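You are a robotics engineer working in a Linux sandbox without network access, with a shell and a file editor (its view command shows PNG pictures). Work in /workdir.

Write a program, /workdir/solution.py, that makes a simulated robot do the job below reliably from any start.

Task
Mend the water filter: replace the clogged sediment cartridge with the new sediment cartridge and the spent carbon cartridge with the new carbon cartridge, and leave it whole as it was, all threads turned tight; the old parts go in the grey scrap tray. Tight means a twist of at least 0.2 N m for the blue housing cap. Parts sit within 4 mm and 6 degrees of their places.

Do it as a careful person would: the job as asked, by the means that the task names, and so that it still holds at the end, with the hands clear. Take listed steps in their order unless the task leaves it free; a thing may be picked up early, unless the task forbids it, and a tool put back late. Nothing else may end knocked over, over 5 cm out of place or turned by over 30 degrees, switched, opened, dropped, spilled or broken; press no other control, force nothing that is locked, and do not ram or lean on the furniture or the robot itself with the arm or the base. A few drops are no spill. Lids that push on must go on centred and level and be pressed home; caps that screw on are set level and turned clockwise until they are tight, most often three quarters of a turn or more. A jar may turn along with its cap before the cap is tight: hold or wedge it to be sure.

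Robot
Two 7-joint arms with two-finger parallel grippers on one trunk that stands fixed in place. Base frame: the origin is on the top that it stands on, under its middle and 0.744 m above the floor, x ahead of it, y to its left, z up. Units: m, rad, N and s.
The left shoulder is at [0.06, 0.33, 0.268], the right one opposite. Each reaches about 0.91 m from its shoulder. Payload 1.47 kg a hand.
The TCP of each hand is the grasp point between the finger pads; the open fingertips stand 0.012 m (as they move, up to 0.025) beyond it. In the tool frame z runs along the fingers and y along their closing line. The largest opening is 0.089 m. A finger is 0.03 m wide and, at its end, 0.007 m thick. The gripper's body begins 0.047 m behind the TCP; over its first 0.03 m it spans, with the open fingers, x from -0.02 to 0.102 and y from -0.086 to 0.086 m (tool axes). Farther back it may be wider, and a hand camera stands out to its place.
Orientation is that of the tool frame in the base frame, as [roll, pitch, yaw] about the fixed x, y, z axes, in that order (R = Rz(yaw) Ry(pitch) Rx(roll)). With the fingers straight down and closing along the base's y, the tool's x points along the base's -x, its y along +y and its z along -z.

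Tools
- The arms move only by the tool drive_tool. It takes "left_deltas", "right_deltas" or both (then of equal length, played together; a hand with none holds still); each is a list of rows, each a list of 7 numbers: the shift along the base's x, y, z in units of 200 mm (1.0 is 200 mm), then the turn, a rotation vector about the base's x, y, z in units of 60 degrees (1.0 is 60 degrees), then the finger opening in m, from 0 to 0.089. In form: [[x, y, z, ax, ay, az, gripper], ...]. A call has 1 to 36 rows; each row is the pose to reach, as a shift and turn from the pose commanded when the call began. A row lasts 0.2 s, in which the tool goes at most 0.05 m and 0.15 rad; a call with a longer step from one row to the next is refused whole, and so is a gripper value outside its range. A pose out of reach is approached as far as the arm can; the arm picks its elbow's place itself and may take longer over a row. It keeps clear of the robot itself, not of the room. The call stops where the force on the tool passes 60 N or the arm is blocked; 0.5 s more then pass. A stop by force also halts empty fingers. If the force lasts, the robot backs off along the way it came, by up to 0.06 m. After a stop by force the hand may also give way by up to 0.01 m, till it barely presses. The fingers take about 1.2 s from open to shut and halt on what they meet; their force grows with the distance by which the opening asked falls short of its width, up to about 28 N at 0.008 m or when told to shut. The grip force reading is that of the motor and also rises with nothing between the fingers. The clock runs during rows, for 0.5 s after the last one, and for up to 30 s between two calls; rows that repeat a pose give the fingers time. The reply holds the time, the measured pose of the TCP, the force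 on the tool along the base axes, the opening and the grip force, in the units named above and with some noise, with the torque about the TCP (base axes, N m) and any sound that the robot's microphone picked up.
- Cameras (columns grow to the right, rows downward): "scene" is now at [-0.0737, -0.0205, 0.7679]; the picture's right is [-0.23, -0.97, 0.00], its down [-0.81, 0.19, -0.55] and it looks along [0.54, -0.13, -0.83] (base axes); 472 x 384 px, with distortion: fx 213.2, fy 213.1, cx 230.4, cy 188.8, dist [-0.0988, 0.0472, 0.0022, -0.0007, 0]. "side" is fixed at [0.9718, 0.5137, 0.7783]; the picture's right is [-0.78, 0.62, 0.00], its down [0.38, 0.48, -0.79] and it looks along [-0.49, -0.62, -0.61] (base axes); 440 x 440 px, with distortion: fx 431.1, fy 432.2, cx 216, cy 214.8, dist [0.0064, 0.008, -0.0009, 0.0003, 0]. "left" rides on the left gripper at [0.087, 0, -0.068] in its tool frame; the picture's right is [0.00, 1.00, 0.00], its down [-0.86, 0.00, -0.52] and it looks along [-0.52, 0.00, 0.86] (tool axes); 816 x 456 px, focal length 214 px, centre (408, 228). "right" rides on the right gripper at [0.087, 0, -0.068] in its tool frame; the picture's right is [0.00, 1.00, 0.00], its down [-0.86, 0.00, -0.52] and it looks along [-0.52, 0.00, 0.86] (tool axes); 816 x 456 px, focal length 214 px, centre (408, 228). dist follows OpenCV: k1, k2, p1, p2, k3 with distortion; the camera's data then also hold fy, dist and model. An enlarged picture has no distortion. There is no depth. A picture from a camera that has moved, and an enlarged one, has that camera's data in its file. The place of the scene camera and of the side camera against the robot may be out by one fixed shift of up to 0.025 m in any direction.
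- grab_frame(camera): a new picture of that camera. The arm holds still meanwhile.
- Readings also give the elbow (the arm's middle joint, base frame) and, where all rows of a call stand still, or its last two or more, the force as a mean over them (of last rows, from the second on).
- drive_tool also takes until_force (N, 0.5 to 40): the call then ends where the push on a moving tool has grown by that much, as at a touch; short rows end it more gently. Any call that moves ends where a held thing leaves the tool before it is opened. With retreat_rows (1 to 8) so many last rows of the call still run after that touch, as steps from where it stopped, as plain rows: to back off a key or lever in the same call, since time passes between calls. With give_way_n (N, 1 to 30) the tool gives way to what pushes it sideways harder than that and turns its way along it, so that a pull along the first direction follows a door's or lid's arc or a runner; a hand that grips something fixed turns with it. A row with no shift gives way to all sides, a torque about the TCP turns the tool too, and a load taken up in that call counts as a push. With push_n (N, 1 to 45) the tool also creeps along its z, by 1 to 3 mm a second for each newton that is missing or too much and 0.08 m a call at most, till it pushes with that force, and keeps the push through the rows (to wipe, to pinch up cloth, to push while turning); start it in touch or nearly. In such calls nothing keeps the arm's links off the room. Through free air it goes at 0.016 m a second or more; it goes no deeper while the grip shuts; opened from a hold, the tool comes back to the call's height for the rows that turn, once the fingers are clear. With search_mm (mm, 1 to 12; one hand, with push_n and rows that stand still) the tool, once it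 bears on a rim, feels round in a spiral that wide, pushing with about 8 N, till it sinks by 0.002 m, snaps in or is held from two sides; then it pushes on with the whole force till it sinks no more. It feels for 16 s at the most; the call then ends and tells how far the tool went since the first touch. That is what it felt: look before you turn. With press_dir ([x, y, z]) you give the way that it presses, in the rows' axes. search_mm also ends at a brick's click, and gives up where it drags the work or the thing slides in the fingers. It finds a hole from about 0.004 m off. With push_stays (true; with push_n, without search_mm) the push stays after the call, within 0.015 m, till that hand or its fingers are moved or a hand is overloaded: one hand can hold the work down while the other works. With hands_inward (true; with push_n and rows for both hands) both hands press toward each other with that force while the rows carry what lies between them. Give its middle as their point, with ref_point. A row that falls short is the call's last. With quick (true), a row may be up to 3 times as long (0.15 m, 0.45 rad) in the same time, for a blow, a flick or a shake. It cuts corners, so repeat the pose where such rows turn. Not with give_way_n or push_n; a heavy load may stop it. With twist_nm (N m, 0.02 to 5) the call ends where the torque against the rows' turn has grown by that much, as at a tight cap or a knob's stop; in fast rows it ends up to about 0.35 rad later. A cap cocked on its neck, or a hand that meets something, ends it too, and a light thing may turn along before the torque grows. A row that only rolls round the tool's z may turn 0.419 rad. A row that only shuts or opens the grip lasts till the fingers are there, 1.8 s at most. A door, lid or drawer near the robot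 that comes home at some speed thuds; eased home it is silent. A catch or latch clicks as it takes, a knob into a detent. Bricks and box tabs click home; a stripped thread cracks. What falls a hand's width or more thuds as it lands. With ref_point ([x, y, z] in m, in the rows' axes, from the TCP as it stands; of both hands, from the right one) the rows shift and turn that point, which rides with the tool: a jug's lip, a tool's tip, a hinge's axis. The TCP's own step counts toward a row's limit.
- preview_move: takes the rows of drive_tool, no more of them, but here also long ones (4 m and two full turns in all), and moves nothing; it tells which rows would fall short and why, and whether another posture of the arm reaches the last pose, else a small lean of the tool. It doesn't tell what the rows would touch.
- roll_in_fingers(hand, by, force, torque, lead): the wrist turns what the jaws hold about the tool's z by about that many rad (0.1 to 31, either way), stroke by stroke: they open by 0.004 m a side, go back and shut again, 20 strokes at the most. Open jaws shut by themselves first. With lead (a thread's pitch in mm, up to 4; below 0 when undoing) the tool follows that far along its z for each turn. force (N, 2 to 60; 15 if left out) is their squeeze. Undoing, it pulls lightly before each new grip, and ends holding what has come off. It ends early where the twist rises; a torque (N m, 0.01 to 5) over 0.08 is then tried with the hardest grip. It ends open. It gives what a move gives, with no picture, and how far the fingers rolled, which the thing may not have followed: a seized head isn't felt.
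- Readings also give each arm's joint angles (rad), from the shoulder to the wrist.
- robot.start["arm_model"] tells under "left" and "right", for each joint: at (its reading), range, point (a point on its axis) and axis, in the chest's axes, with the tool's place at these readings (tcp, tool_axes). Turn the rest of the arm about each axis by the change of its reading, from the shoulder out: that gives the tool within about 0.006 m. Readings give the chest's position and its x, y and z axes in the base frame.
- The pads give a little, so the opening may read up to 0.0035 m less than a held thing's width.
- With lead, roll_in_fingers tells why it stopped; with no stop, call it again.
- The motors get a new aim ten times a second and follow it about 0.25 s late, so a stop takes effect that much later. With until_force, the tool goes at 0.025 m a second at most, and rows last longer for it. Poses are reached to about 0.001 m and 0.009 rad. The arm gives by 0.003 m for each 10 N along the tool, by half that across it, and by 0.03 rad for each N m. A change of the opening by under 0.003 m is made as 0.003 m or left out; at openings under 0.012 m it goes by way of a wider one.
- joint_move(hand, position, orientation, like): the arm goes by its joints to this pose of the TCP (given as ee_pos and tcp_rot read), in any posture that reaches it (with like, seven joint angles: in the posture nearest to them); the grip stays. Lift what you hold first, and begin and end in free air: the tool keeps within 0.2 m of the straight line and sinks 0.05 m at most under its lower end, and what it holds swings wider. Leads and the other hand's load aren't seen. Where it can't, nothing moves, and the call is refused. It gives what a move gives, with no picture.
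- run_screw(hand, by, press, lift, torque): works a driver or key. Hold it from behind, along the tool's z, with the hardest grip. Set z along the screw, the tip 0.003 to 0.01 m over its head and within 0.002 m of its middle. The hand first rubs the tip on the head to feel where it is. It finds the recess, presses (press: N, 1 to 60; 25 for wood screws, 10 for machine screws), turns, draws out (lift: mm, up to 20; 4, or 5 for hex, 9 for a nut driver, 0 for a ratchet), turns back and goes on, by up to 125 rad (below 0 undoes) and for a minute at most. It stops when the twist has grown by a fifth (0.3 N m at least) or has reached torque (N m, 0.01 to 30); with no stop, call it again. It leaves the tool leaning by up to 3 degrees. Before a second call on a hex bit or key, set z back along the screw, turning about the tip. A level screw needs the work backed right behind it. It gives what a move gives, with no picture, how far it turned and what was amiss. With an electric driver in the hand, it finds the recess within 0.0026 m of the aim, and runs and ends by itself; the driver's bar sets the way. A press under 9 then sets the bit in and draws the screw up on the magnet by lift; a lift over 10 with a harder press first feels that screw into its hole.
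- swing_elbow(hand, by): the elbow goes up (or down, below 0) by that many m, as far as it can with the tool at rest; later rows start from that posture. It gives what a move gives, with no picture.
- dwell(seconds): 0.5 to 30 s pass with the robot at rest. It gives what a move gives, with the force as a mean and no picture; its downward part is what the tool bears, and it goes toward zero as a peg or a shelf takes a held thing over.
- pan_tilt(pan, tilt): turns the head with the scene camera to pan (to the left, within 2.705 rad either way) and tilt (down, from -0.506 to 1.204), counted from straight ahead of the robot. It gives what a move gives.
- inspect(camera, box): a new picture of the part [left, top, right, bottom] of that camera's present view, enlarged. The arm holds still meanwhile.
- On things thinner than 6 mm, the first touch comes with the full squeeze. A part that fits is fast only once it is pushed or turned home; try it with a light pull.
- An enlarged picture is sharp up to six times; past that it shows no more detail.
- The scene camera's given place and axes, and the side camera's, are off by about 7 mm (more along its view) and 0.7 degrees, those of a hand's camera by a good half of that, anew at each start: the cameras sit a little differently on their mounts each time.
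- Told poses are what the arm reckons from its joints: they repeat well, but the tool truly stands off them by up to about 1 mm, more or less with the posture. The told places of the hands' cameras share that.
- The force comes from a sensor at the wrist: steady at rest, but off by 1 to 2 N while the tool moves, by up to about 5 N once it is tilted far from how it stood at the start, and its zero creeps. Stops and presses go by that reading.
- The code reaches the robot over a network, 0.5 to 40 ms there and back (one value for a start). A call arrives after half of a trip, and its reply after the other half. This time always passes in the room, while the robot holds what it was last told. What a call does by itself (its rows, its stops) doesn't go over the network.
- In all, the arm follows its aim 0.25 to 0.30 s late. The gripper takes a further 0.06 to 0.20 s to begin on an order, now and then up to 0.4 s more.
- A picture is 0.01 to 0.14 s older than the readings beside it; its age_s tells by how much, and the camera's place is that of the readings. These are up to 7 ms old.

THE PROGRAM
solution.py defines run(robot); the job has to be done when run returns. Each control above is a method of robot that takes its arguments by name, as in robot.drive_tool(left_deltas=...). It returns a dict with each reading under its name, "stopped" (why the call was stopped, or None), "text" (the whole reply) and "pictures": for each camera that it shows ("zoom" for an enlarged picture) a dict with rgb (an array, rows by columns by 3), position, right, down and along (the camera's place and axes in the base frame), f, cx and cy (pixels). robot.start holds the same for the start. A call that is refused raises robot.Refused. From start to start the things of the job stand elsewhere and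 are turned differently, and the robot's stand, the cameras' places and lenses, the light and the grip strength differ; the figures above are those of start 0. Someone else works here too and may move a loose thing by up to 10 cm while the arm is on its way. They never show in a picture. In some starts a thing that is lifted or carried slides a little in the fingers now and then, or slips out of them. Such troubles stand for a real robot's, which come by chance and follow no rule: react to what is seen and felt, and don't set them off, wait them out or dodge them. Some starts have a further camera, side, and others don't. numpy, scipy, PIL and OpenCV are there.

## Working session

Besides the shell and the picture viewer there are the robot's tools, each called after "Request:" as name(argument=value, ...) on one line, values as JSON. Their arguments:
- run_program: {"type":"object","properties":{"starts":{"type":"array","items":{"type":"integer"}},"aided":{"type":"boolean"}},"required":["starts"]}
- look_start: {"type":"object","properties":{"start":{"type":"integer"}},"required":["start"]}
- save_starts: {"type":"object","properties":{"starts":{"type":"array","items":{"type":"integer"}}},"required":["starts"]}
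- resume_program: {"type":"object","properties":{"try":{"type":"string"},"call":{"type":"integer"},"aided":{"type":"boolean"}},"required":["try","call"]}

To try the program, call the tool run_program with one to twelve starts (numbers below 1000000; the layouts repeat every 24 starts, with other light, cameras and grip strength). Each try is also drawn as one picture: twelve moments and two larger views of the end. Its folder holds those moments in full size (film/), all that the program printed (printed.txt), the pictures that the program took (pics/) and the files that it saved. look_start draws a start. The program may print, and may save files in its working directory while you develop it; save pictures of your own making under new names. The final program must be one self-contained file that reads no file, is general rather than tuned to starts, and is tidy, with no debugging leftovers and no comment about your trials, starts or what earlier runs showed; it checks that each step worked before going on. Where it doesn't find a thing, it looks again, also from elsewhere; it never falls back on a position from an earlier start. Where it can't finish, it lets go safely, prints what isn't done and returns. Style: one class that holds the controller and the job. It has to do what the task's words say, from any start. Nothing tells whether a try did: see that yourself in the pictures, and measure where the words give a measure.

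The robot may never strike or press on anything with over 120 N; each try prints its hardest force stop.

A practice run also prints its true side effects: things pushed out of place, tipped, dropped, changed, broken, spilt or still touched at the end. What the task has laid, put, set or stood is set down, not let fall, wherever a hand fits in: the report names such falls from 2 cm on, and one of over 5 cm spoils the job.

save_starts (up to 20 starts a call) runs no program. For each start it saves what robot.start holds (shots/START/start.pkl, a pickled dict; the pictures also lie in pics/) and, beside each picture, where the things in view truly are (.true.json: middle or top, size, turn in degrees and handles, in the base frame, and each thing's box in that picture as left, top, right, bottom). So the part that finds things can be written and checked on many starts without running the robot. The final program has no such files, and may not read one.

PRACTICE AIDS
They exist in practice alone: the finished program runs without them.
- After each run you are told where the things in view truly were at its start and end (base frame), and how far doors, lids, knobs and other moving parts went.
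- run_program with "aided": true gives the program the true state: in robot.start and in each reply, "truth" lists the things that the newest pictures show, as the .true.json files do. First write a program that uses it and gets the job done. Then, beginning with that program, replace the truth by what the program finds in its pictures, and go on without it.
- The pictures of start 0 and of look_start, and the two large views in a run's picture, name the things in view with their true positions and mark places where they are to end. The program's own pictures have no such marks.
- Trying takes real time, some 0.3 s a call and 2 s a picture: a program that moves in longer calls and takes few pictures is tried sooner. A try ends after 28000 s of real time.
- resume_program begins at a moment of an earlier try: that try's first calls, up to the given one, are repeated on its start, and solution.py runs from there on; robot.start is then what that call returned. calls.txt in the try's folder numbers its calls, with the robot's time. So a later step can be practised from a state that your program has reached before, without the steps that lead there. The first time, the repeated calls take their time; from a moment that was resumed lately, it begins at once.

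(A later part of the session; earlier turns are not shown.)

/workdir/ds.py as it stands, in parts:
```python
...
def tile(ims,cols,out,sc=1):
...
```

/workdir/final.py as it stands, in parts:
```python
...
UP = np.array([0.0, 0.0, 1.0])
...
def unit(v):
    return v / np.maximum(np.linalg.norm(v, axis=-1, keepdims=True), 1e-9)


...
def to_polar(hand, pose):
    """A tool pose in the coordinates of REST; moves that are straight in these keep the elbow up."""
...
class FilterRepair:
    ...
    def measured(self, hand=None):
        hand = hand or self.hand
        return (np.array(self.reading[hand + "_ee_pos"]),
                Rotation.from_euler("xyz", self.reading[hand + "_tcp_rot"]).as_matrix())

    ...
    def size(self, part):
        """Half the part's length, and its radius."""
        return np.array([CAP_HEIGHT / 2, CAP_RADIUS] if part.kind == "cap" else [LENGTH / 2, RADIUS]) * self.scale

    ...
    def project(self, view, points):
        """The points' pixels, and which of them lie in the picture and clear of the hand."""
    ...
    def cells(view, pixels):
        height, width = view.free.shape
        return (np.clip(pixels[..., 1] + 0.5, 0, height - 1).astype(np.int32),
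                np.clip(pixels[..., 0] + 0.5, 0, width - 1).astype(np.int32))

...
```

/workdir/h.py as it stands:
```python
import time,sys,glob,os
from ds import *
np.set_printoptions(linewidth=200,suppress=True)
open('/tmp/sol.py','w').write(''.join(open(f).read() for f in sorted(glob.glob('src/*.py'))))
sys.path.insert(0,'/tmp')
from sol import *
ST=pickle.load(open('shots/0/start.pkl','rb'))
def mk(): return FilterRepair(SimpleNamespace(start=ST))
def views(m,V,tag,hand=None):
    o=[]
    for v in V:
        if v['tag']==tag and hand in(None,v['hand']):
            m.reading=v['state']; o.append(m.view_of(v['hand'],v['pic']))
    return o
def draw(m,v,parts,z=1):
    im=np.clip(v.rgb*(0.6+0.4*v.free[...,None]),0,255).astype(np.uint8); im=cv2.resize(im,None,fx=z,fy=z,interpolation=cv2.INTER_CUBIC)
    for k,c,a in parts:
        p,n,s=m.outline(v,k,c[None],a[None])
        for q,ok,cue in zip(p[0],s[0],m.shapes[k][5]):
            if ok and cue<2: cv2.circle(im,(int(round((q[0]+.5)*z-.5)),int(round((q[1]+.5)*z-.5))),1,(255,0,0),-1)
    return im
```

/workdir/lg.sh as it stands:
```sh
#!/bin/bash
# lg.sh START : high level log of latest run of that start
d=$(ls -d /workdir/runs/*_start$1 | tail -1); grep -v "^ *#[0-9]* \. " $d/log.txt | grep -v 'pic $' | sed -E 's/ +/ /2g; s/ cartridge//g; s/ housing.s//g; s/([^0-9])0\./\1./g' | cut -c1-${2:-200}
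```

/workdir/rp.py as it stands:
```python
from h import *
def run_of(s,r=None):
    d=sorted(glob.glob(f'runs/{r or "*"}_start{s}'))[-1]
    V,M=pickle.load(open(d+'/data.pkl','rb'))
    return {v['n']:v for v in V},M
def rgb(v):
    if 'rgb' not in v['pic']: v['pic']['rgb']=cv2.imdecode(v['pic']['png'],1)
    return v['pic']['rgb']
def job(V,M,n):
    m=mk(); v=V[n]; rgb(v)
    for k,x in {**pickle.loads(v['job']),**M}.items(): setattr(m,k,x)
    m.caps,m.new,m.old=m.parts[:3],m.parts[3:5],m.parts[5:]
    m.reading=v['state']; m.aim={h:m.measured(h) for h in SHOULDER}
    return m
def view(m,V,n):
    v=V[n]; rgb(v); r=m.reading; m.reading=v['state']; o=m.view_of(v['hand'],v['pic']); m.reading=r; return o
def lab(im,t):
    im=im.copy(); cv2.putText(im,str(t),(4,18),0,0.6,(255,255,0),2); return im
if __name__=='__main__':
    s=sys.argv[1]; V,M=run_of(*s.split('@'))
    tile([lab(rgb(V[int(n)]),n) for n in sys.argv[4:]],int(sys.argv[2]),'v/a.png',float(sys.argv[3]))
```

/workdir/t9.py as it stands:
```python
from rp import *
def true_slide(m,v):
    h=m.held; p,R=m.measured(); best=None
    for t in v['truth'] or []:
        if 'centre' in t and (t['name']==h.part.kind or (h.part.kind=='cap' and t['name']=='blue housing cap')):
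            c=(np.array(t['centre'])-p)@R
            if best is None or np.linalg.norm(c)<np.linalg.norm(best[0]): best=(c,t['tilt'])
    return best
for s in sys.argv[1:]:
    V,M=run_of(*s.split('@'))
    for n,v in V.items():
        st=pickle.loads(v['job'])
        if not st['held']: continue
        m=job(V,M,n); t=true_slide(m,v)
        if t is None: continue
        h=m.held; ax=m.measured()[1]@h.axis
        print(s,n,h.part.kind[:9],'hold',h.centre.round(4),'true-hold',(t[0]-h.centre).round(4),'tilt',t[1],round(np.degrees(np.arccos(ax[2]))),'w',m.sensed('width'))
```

```bash
cd /workdir && ./lg.sh 1 220 | awk '/close_housing/{f=1} f{print; n++} n>12{exit}'; echo; grep -B6 -A8 "fell short" runs/014_start2/log.txt | cut -c1-330 | head -18; echo; ./lg.sh 9 250 | grep -B14 -A3 "is not in the tray" | head -24; grep -B16 "fingers missed" runs/014_start9/log.txt | head -17| cut -c1-200; ./lg.sh 19 250 | grep -B8 -A3 "is not in the tray" | head -12; python3 t9.py 1 2 4 8 9 19 | awk '{print}' | cut -c1-120 | awk -F'true-hold' '{split($2,a,/[][ ]+/); if (a[2]^2+a[3]^2+a[4]^2>0.003^2) print}'
```

```text
> close_housing 0
 > take <sediment cap [ .4279 -.1285 .0272] [. . 1.]> <lambda>
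  > locate <sediment cap [ .4279 -.1285 .0272] [. . 1.]>
   = search <sediment cap [ .4279 -.1285 .0272] [. . 1.]> [ .4279 -.1285 .0272] -> [[.6366,[ .4289 -.1332 .0285],[-.1074 .1718 -.9793]],[.6349,[ .428 -.1312 .0349],[-.0751 .1128 .9908]],[.6089,[ .425 -.1233 .0284],[ .116
   = polish <sediment cap [ .4286 -.1313 .0325] [-.14 .25 -.96]> -> .4541 (.1s)
  > restand <sediment cap [ .4286 -.1313 .0325] [-.14 .25 -.96]> [V,V] [ .5923 -.0921 .1464]
   = plan <sediment cap [ .4286 -.1313 .0325] [-.14 .25 -.96]> -> plan(hold([.0104 . .0192],[.717 . .697]) open .089 [[ .4318 -.1302 .0541],z[-.13 -.52 -.85]]) (9.1s)
   > pick plan(hold([.0104 . .0192],[.717 . .697]) open .089 [[ .4318 -.1302 .0541],z[-.13 -.52 -.85]]) [V,V]
    = polish <sediment cap [ .4282 -.1309 .0336] [-.14 .26 -.96]> -> .1327 (.3s)
   > set_down <lambda>
     #159 pic TRUE blue housing[.433, -.123, .072]y147t73
    = carry_to <lambda> -> [[[ .419 -.1469 .0286],z[ .19 .7 -.69]],.0890] (1.1s)
    = lower [[ .419 -.1469 .0286],z[ .19 .7 -.69]] .0200 -> .0129 (.0s)

  #80 preview right hand would fall short: row 3, 4, 5 (row 3: joint 6 at its end (1 is at the shoulder); short by 0.012 m and 0.157 rad; another posture of the arm reaches the last pose)
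  #81 preview right hand would fall short: row 4, 5, 6 (row 4: joint 6, 7 at its end (1 is at the shoulder); short by 0.012 m and 0.262 rad; another posture of the arm reaches the last pose)
  #83 . r t145.8 p[0.603, -0.1214, 0.2994] psi0.634 F[0.0, -0.1, -0.1] T[0.01, 0.02, 0.01] w0.0888 g0.1 ez0.47   
  #84 pic 
  = refit_filter -> True [0.6265 0.0201 7.777 ]  (0.7s)
  #85 . r t149.9 p[0.6064, -0.1081, 0.2801] psi-0.164 F[0.1, -0.3, 0.2] T[0.07, 0.04, 0.02] w0.0888 g0.2 ez0.40   
  !! unscrew: the arm fell short of its aim
Trouble: the arm fell short of its aim.
> recover
 #86 . r t151.1 p[0.6064, -0.108, 0.28] psi-0.164 F[0.3, -0.4, 0.2] T[0.08, 0.06, 0.03] w0.0888 g0.0 ez0.40   
 #87 . r t152.2 p[0.6039, -0.1105, 0.2936] psi-0.162 F[0.1, -0.1, 0.2] T[0.04, 0.05, 0.02] w0.0888 g0.0 ez0.40   
> open_housing 0
 > unscrew <sediment housing's cap [ 0.6199 -0.066   0.1419] [0. 0. 1.]>
  #89 . r t154.4 p[0.5428, -0.0771, 0.2494] psi0.636 F[-0.1, -0.4, 0.3] T[0.06, 0.03, 0.02] w0.0888 g0.0 ez0.49   
  #90 pic 
  #91 preview right hand would fall short: row 2, 3 (row 2: joint 6 at its end (1 is at the shoulder); short by 0.015 m and 0.14 rad; another posture of the arm reaches the last pose)

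 > set_down tray_goals
   #285 pic TRUE spent carbon[.623, .384, .104]y7t0
   = find_tray [.624 .34 .0092] -> solid[.624 .352 .009] (.3s)
  = carry_to tray_goals -> [[[.6211 .385 .116 ],z[ .2 -. -.98]],.0681] (.8s)
  = lower [[.6211 .385 .116 ],z[ .2 -. -.98]] .0200 -> .0005 (.0s)
  #291 pic TRUE spent carbon[.624, .384, .055]y7t0
  = score_of .0177 -> .0177 (.0s)
  > locate <spent carbon [.624 .385 .0556] [. . 1.]>
   = search <spent carbon [.624 .385 .0556] [. . 1.]> [.624 .385 .0556] -> [[.0159,[ .6181 -.0139 .0914],[-.6581 .2622 .7058]],[.0028,[.6775 .3874 .0229],[-.0529 .9891 .1371]],[.0024,[.5242 .2869 .0538],[-.8031 .3117 .5079]]..9] (1.0s)
   = search <spent carbon [.624 .385 .0556] [. . 1.]> [.624 .385 .0556] -> [[.0125,[.6142 .0122 .0852],[ .1087 -.1858 .9766]],[.0037,[.6267 .4051 .0542],[-.023 -.3727 .9277]],[.0029,[.5233 .2845 .0525],[ .8787 -.259 -.4009]]..9] (1.0s)
   = search <spent carbon [.624 .385 .0556] [. . 1.]> [.624 .385 .0556] -> [[.0271,[ .651 -.0142 .0936],[-.2652 -.1524 .9521]],[.0039,[.6608 .3998 .0217],[ .8079 .561 -.1807]],[.0028,[.5148 .2714 .0383],[-.7973 .3367 .501 ]]..9] (1.0s)
   = search <spent carbon [.624 .385 .0556] [. . 1.]> -> [[.1746,[ .4969 -.3246 .0509],[-.02 -.0221 .9996]],[.1718,[ .4957 -.3238 .0511],[ .0019 -.0258 .9997]],[.1602,[ .4883 -.3453 .0535],[.1212 .3538 .9275]]..17] (10.7s)
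   = search <spent carbon [ .4969 -.3246 .0509] [-.02 -.02 1. ]> [ .4969 -.3246 .0509] -> [[.2202,[ .4959 -.3022 .0544],[ .0074 -.3392 .9407]],[.2173,[ .495 -.3029 .0556],[ .0074 -.3503 .9366]],[.2165,[ .497 -.3458 .054 ],[.0296 .3919 .9195]]..9] (.8
   = polish <spent carbon [ .4964 -.3053 .0507] [-. -.33 .94]> -> .0840 (.1s)
 !! scrap_old: the spent carbon is not in the tray
Trouble: the spent carbon is not in the tray.
> recover
> scrap_old 1
 > take <spent carbon [ .4964 -.3053 .0507] [-. -.33 .94]> tray_goals
   #145 . r t277.1 p[0.4431, 0.0696, 0.2151] psi-1.239 F[0.4, 0.2, 0.1] T[-0.02, 0.05, 0.02] w0.0888 g0.0 ez0.53   
   #146 pic 
   #147 preview right hand would fall short: row 11, 12 (row 11: joint 7 at its end (1 is at the shoulder); short by 0.001 m and 0.663 rad; another posture of the arm reaches the last pose)
   #149 . r t282.3 p[0.4458, 0.0667, 0.3001] psi0.872 F[0.5, 0.3, -0.1] T[-0.02, 0.03, 0.02] w0.0888 g0.1 ez0.53   
   #150 . r t284.0 p[0.4466, 0.0671, 0.2159] psi1.241 F[0.3, 0.4, 0.6] T[-0.03, 0.02, 0.01] w0.0888 g0.0 ez0.53   
   #151 pic 
   = search <sediment housing's cap [0.4648 0.0884 0.0279] [-0. -0.  1.]> [0.4648 0.0884 0.0279] -> [[0.6475,[0.4631 0.0883 0.0298],[ 0.0658 -0.109   0.9919]],[0.6366,[0.4666 0.0865 0.0348],[-0.0866  
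   = polish <sediment housing's cap [0.465  0.0876 0.022 ] [0. 0. 1.]> -> 0.4233   (0.2s)
  = plan <sediment housing's cap [0.465  0.0876 0.022 ] [0. 0. 1.]> -> plan(hold([0.     0.     0.0418],[-0. -0. -1.]) open 0.064 [[0.465  0.0876 0.0638],z[-0. -0. -1.]])   (0.4s)
  > pick plan(hold([0.     0.     0.0418],[-0. -0. -1.]) open 0.064 [[0.465  0.0876 0.0638],z[-0. -0. -1.]]) [V,V]
   #153 . r t289.2 p[0.4646, 0.0872, 0.1287] psi-0.010 F[0.2, 0.0, 0.2] T[0.02, 0.02, 0.0] w0.0888 g0.0 ez0.50   
   #154 pic 
   = polish <sediment housing's cap [0.4653 0.0874 0.0232] [-0. -0.  1.]> -> 0.4437   (0.3s)
   #155 . r t290.8 p[0.4654, 0.0874, 0.1291] psi-0.008 F[0.1, 0.2, 0.1] T[-0.02, -0.01, 0.01] w0.064 g0.0 ez0.50   
   #156 . r t294.0 p[0.465, 0.0871, 0.0648] psi0.002 F[0.3, 0.3, 0.3] T[-0.02, 0.02, 0.01] w0.064 g0.0 ez0.48 {'until_force': 5}  
   #157 . r t296.0 p[0.465, 0.0873, 0.0647] psi0.002 F[0.1, 0.1, 0.1] T[0.0, 0.0, 0.02] w0.0 g22.8 ez0.48   
   !! pick: the fingers missed the sediment housing's cap
   = search <spent carbon [.5208 .3696 .0625] [. . 1.]> -> [[.2066,[ .4346 -.0906 .0625],[.137 .4089 .9023]],[.2057,[ .4339 -.0902 .0623],[.1316 .4015 .9064]],[.2054,[ .4348 -.0895 .0616],[.1071 .4011 .9098]]..17] (10.0s)
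   #325 preview right hand would fall short: row 11, 12 (row 11: joint 7 at its end (1 is at the shoulder); short by .0 m and .768 rad; another posture of the arm reaches the last pose)
   = search <spent carbon [ .4346 -.0906 .0625] [.14 .41 .9 ]> [ .4346 -.0906 .0625] -> [[.3386,[ .4348 -.0411 .0586],[ .0952 -.4727 .8761]],[.3236,[ .4347 -.0406 .0614],[ .0782 -.4808 .8733]],[.2824,[ .4343 -.0363 .0592],[-.0869 .525 -.8466]]..9] (1
   = search <spent carbon [ .4348 -.0411 .0586] [ .1 -.47 .88]> [ .4348 -.0411 .0586] -> [[.2817,[ .4433 -.0891 .0633],[-.0729 .351 .9335]],[.2769,[ .443 -.09 .0624],[-.0708 .3648 .9284]],[.2057,[ .4389 -.0704 .058 ],[.0246 .0317 .9992]]..9] (1.6s)
   = search <spent carbon [ .4433 -.0891 .0633] [-.07 .35 .93]> [ .4433 -.0891 .0633] -> [[.3936,[ .431 -.0477 .065 ],[ .1448 -.3597 .9218]],[.2957,[ .4479 -.0885 .063 ],[-.0863 .3394 .9367]],[.2596,[ .4423 -.0326 .0654],[-.0647 -.621 .7811]]..9] (1.
   = search <spent carbon [ .431 -.0477 .065 ] [ .14 -.36 .92]> -> [[.2118,[ .4426 -.0677 .0601],[-.0042 .0272 .9996]],[.2008,[ .4259 -.0943 .0662],[.2633 .4934 .829 ]],[.1967,[ .4268 -.0937 .0677],[.2538 .4993 .8284]]..17] (8.4s)
   = search <spent carbon [ .4426 -.0677 .0601] [-. .03 1. ]> [ .4426 -.0677 .0601] -> [[.3563,[ .4524 -.0491 .0615],[-.1857 -.3425 .921 ]],[.3070,[ .4246 -.0953 .0715],[.2505 .496 .8314]],[.2012,[ .4524 -.0291 .0715],[-.1535 -.654 .7408]]..9] (1.0s)
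   = polish <spent carbon [ .4515 -.0498 .0618] [-.17 -.3 .94]> -> .1845 (.1s)
 !! scrap_old: the spent carbon is not in the tray
Trouble: the spent carbon is not in the tray.
> recover
> scrap_old 1
1 159 cap hold [0.0104 0.     0.0192] true-hold [0.0055 0.0012 0.0049] tilt 73 90 w 0.0708
4 59 cap hold [0.     0.     0.0431] true-hold [ 0.0005 -0.0003  0.0063] tilt 0 0 w 0.0449
```

```bash
cd /workdir && ./lg.sh 4 150 | grep -A1 "TRUE spent" | grep -v "^--" ; ./lg.sh 8 150 | grep -A1 "TRUE spent"| grep -v "^--"; ./lg.sh 19 150 | grep -A1 "TRUE spent"| grep -v "^--"; grep -A8 "close_housing" runs/014_start1/log.txt | grep pic | head -3;  cat > t11.py <<'E'
from rp import *
ims=[]
for a in sys.argv[3:]:
    s,ns=a.split(':'); V,M=run_of(*s.split('@'))
    for n in ns.split(','):
        n=min(V,key=lambda k:abs(k-int(n))); ims.append(lab(rgb(V[n])[20:400,208:608],f'{s}:{n}'))
tile(ims,int(sys.argv[1]),'v/a.png',float(sys.argv[2]))
E
python3 t11.py 4 0.95 9:285,291,146,151,154 19:297 1:147,149
```

```text
   #213 pic TRUE spent carbon[.566, .295, .117]y160t0
   = find_tray [.524 .28 .015] -> solid[.524 .272 .015] (.3s)
  #219 pic TRUE spent carbon[.566, .294, .067]y163t0
  = score_of .3009 -> .3009 (.0s)
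   #222 pic TRUE spent carbon[.555, .211, .11]y160t1
   = find_tray [.512 .22 .0139] -> solid[.552 .212 .014] (.3s)
   #225 pic TRUE spent carbon[.539, .168, .111]y160t0
   = find_tray [.552 .212 .0139] -> solid[.548 .2 .014] (.3s)
  #231 pic TRUE spent carbon[.54, .169, .061]y160t0
  = score_of .3090 -> .3090 (.0s)
   #275 pic TRUE spent carbon[.519, .369, .111]y173t0
   = find_tray [.564 .36 .0155] -> solid[.552 .356 .016] (.3s)
  #281 pic TRUE spent carbon[.52, .369, .063]y172t0
  = score_of .0279 -> .0279 (.0s)
   #144 pic 
   #148 pic 
   #186 pic 
```

View /workdir/v/a.png

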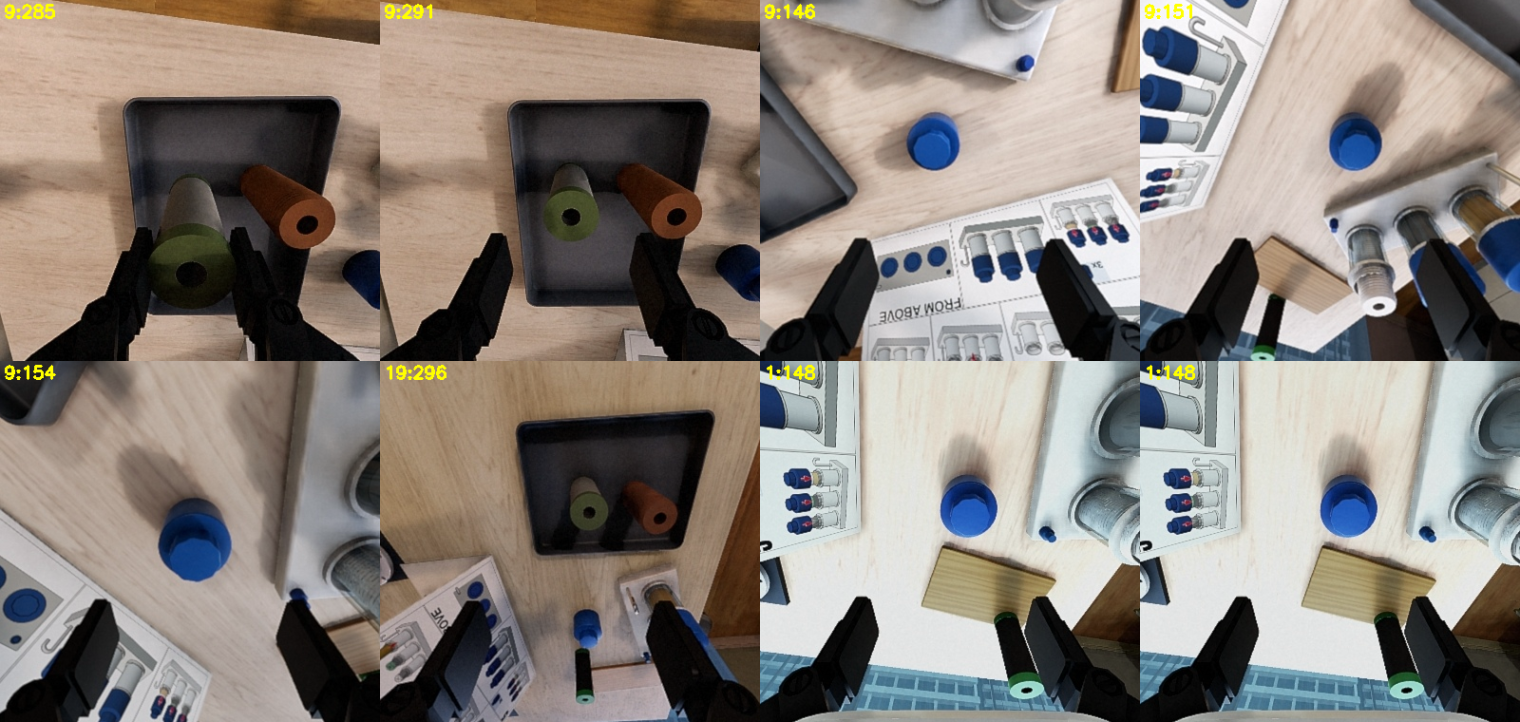

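```bash
cd /workdir && ./lg.sh 9 150 | grep -A6 "Trouble: the fingers missed" | grep TRUE; cat > t8.py <<'E'
from rp import *
V,M=run_of(2)
for n,v in V.items():
    if n<100 and v['hand']=='right': print(n,v['state']['right_joint angles'],v['state']['right_elbow'][2], to_polar('right',job(V,M,n).measured()).round(2))
print([j['range'] for j in ST['arm_model']['right']['joints']] if 'joints' in ST['arm_model']['right'] else ST['arm_model']['right'])
for s,n in ((9,291),(19,281),(4,219),(8,231)):
    V,M=run_of(s); m=job(V,M,n); v=view(m,V,n); b=np.percentile(v.rgb.mean(2),85)
    for p in m.old:
        f=unit((v.eye-p.centre)*[1,1,0])
        pts=np.array([p.centre+UP*m.size(p)[0]+0.014*f,p.centre+0.022*f])
        r,c=m.cells(v,m.project(v,pts)[0]); print(s,p.kind[:5],v.rgb[r,c].round().tolist(),round(b),end=' ')
    print()
E
python3 t8.py; awk '/#7[4-9] |#8[0-5] /' runs/014_start2/log.txt | cut -c1-150
```

```text
   #162 pic TRUE blue housing[.524, .161, .025]y-90t0
13 [0.454, -0.89, -0.408, 2.342, -0.459, 1.326, 0.424] 0.4898 [-0.25  0.33  0.38 -0.   -0.35 -0.  ]
15 [0.703, 0.073, -0.942, 1.651, 0.072, 1.148, -0.047] 0.5579 [-0.2   0.56  0.38 -0.   -0.3   0.  ]
17 [0.953, 0.005, -0.553, 1.765, 0.002, 0.922, -0.003] 0.561 [ 0.4   0.58  0.38 -0.   -0.45  0.  ]
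19 [1.23, -0.506, -0.269, 2.056, -0.131, 1.576, 0.143] 0.5491 [ 0.85  0.33  0.38 -0.    0.    0.  ]
22 [1.056, -0.002, -0.983, 2.091, -0.003, 1.052, -0.642] 0.5609 [ 0.07  0.46  0.21 -0.   -0.    0.65]
25 [0.503, -0.426, -0.59, 2.653, -0.579, 0.508, 1.11] 0.5529 [-0.07  0.41  0.19 -0.05 -0.4  -0.67]
28 [0.52, 0.286, -0.962, 1.873, 0.264, 1.115, 0.45] 0.5408 [-0.35  0.52  0.21  0.   -0.   -0.64]
31 [0.304, 0.616, -0.75, 1.759, 0.777, 1.192, 0.773] 0.4851 [-0.2   0.54  0.1   0.32  0.08 -1.35]
39 [-0.08, 0.581, 0.236, 2.812, 0.148, -1.504, -0.096] 0.485 [ 0.07  0.45  0.13 -0.09 -1.25 -0.07]
45 [-0.082, 0.447, 0.25, 2.857, 0.168, -1.417, -0.084] 0.51 [ 0.07  0.45  0.16 -0.09 -1.25 -0.07]
48 [-0.513, 0.042, 0.625, 2.026, -0.024, 1.087, 0.668] 0.5591 [ 0.1   0.48  0.22  0.    0.01 -0.65]
51 [-0.18, -0.321, 0.436, 2.581, 0.365, 0.473, -0.934] 0.561 [ 0.25  0.44  0.2   0.04 -0.4   0.65]
54 [-0.119, 0.171, 0.654, 1.899, -0.119, 1.108, -0.552] 0.55 [ 0.49  0.51  0.22 -0.   -0.    0.64]
57 [-0.082, 0.222, 0.445, 2.318, -1.489, 0.291, 0.276] 0.5439 [ 0.39  0.52  0.1  -0.24 -0.57  1.06]
65 [-1.478, 1.405, 1.243, 2.492, -2.871, -0.033, 1.122] 0.3001 [ 0.47  0.42  0.13  0.68 -1.06  0.58]
71 [-1.527, 1.428, 1.204, 2.56, -2.487, -0.002, 0.682] 0.2911 [ 0.47  0.42  0.15  0.68 -1.05  0.57]
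74 [0.501, 0.426, -0.065, 1.388, -3.053, -0.935, 2.438] 0.5132 [ 0.48  0.54  0.25  0.03 -0.4   0.63]
84 [0.539, 0.66, -0.438, 0.927, -2.773, -1.222, 2.318] 0.4699 [ 0.37  0.58  0.3   0.03 -0.39  0.63]
90 [1.105, 0.606, -1.066, 1.449, -2.377, -1.061, 1.967] 0.4949 [ 0.48  0.55  0.25  0.03 -0.4   0.64]
{'at': [-0.95522, -0.47787, 0.54507, 2.09422, 0.24225, 1.46747, 2.65517], 'range': [[-3.05433, 3.05433], [-2.02458, 2.05949], [-3.05433, 3.05433], [-0.05236, 3.15905], [-3.05433, 3.05433], [-1.65806, 3.10669], [-3.05433, 3.05433]], 'point': [[0.06, -0.33, 0.0], [0.06, -0.33, 0.0], [-0.0178, -0.22, 0.2602], [0.0274, -0.2368, 0.2809], [0.3441, -0.3833, 0.3203], [0.3441, -0.3833, 0.3203], [0.4113, -0.4189, 0.2233]], 'axis': [[0.0, 0.0, 1.0], [0.8164, 0.5775, 0.0], [-0.2656, 0.3754, 0.888], [0.4321, 0.8697, -0.2385], [0.8792, -0.4652, -0.1033], [0.4677, 0.8839, 0.0002], [-0.0001, 0.0002, -1.0]], 'slides': [False, False, False, False, False, False, False], 'tcp': [0.4113, -0.4188, 0.0735], 'tool_axes': [[-1.0, 0.0002, 0.0001], [0.0002, 1.0, 0.0002], [-0.0001, 0.0002, -1.0]]}
9 clogg [[112.0, 59.0, 33.0], [44.0, 18.0, 2.0]] 165 9 spent [[71.0, 78.0, 41.0], [44.0, 39.0, 36.0]] 165 
19 clogg [[81.0, 42.0, 28.0], [44.0, 20.0, 13.0]] 144 19 spent [[57.0, 60.0, 35.0], [33.0, 26.0, 24.0]] 144 
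4 clogg [[116.0, 76.0, 37.0], [53.0, 26.0, 4.0]] 196 4 spent [[90.0, 113.0, 68.0], [52.0, 51.0, 41.0]] 196 
8 clogg [[97.0, 62.0, 33.0], [29.0, 15.0, 6.0]] 164 8 spent [[78.0, 95.0, 52.0], [43.0, 47.0, 40.0]] 164 
  #74 pic 
  #75 preview right hand would fall short: row 2, 3 (row 2: the arm is stretched; short by 0.016 m and 0.157 rad; another posture of the arm reaches t
  #76 preview right hand would fall short: row 3, 4, 5 (row 3: the arm is stretched; short by 0.016 m and 0.227 rad; another posture of the arm reache
  #77 preview right hand would fall short: row 2 (row 2: the arm is stretched; short by 0.038 m and 0.035 rad; another posture of the arm reaches the 
  #78 preview right hand would fall short: row 3, 4, 5 (row 3: joint 6 at its end (1 is at the shoulder); short by 0.003 m and 0.07 rad; another postu
  #79 preview right hand would fall short: row 4, 5, 6, 7, 8 (row 4: joint 7 at its end (1 is at the shoulder); short by 0.021 m and 0.227 rad; anothe
  #80 preview right hand would fall short: row 3, 4, 5 (row 3: joint 6 at its end (1 is at the shoulder); short by 0.012 m and 0.157 rad; another post
  #81 preview right hand would fall short: row 4, 5, 6 (row 4: joint 6, 7 at its end (1 is at the shoulder); short by 0.012 m and 0.262 rad; another p
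  #83 . r t145.8 p[0.603, -0.1214, 0.2994] psi0.634 F[0.0, -0.1, -0.1] T[0.01, 0.02, 0.01] w0.0888 g0.1 ez0.47   
  #84 pic 
  #85 . r t149.9 p[0.6064, -0.1081, 0.2801] psi-0.164 F[0.1, -0.3, 0.2] T[0.07, 0.04, 0.02] w0.0888 g0.2 ez0.40   
```

```bash
cd /workdir && ./lg.sh 1 200 | awk '/#159/{f=1} f{print; n++} n>16{exit}' | tail -13; python3 -c "
from rp import *
V,M=run_of(1); print([n for n in V if n>140])"; python3 t11.py 4 0.95 1:144,159,165,168,171,175,179,186
```

```text
    = score_of .3580 -> .3580 (.0s)
  > locate <sediment cap [ .4282 -.1281 .0351] [ .5 .87 -. ]>
   #169 preview right hand would fall short: row 10, 11, 12 (row 10: the arm would meet the robot's body; short by .0 m and 1.309 rad; another posture of the arm reaches the last pose)
   #170 preview right hand would fall short: row 11, 12, 13, 14 (row 11: the arm would meet the robot's body; short by .001 m and 1.082 rad; another posture of the arm reaches the last pose)
   #171 preview right hand would fall short: row 11, 12, 13, 14 (row 11: the arm would meet the robot's body; short by .001 m and .942 rad; another posture of the arm reaches the last pose)
   #172 preview right hand would fall short: row 12, 13 (row 12: the arm would meet the robot's body; short by .001 m and 1.187 rad; another posture of the arm reaches the last pose)
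   #173 preview right hand would fall short: row 11 (row 11: the arm would meet the robot's body; short by .001 m and 1.1 rad; another posture of the arm reaches the last pose)
   #174 preview right hand would fall short: row 11 (row 11: the arm would meet the robot's body; short by .001 m and 1.117 rad; another posture of the arm reaches the last pose)
   = search <sediment cap [ .4282 -.1281 .0351] [ .5 .87 -. ]> [ .4282 -.1281 .0351] -> [[.5862,[ .4193 -.145 .033 ],[-.6271 -.6435 -.4389]],[.5620,[ .5915 -.0082 .1645],[ .0357 -.1184 .9923]],[.3988,
   = polish <sediment cap [ .4193 -.1446 .0283] [-.62 -.62 -.48]> -> .3096 (.1s)
  > restand <sediment cap [ .4193 -.1446 .0283] [-.62 -.62 -.48]> [V,V,V] [ .5923 -.0921 .1464]
   = plan <sediment cap [ .4193 -.1446 .0283] [-.62 -.62 -.48]> -> None (.4s)
   = plan <sediment cap [ .4193 -.1446 .0283] [-.62 -.62 -.48]> -> None (.4s)
[141, 144, 148, 151, 159, 164, 168, 178, 181, 186, 189, 194, 199, 202, 206, 218, 220, 222, 224, 226, 229, 231, 233, 235, 238, 242, 246, 251, 254, 257, 260, 263, 268, 271, 274, 279, 282, 285, 291, 294, 297, 302, 305, 308, 313, 316, 319, 322, 325]
```

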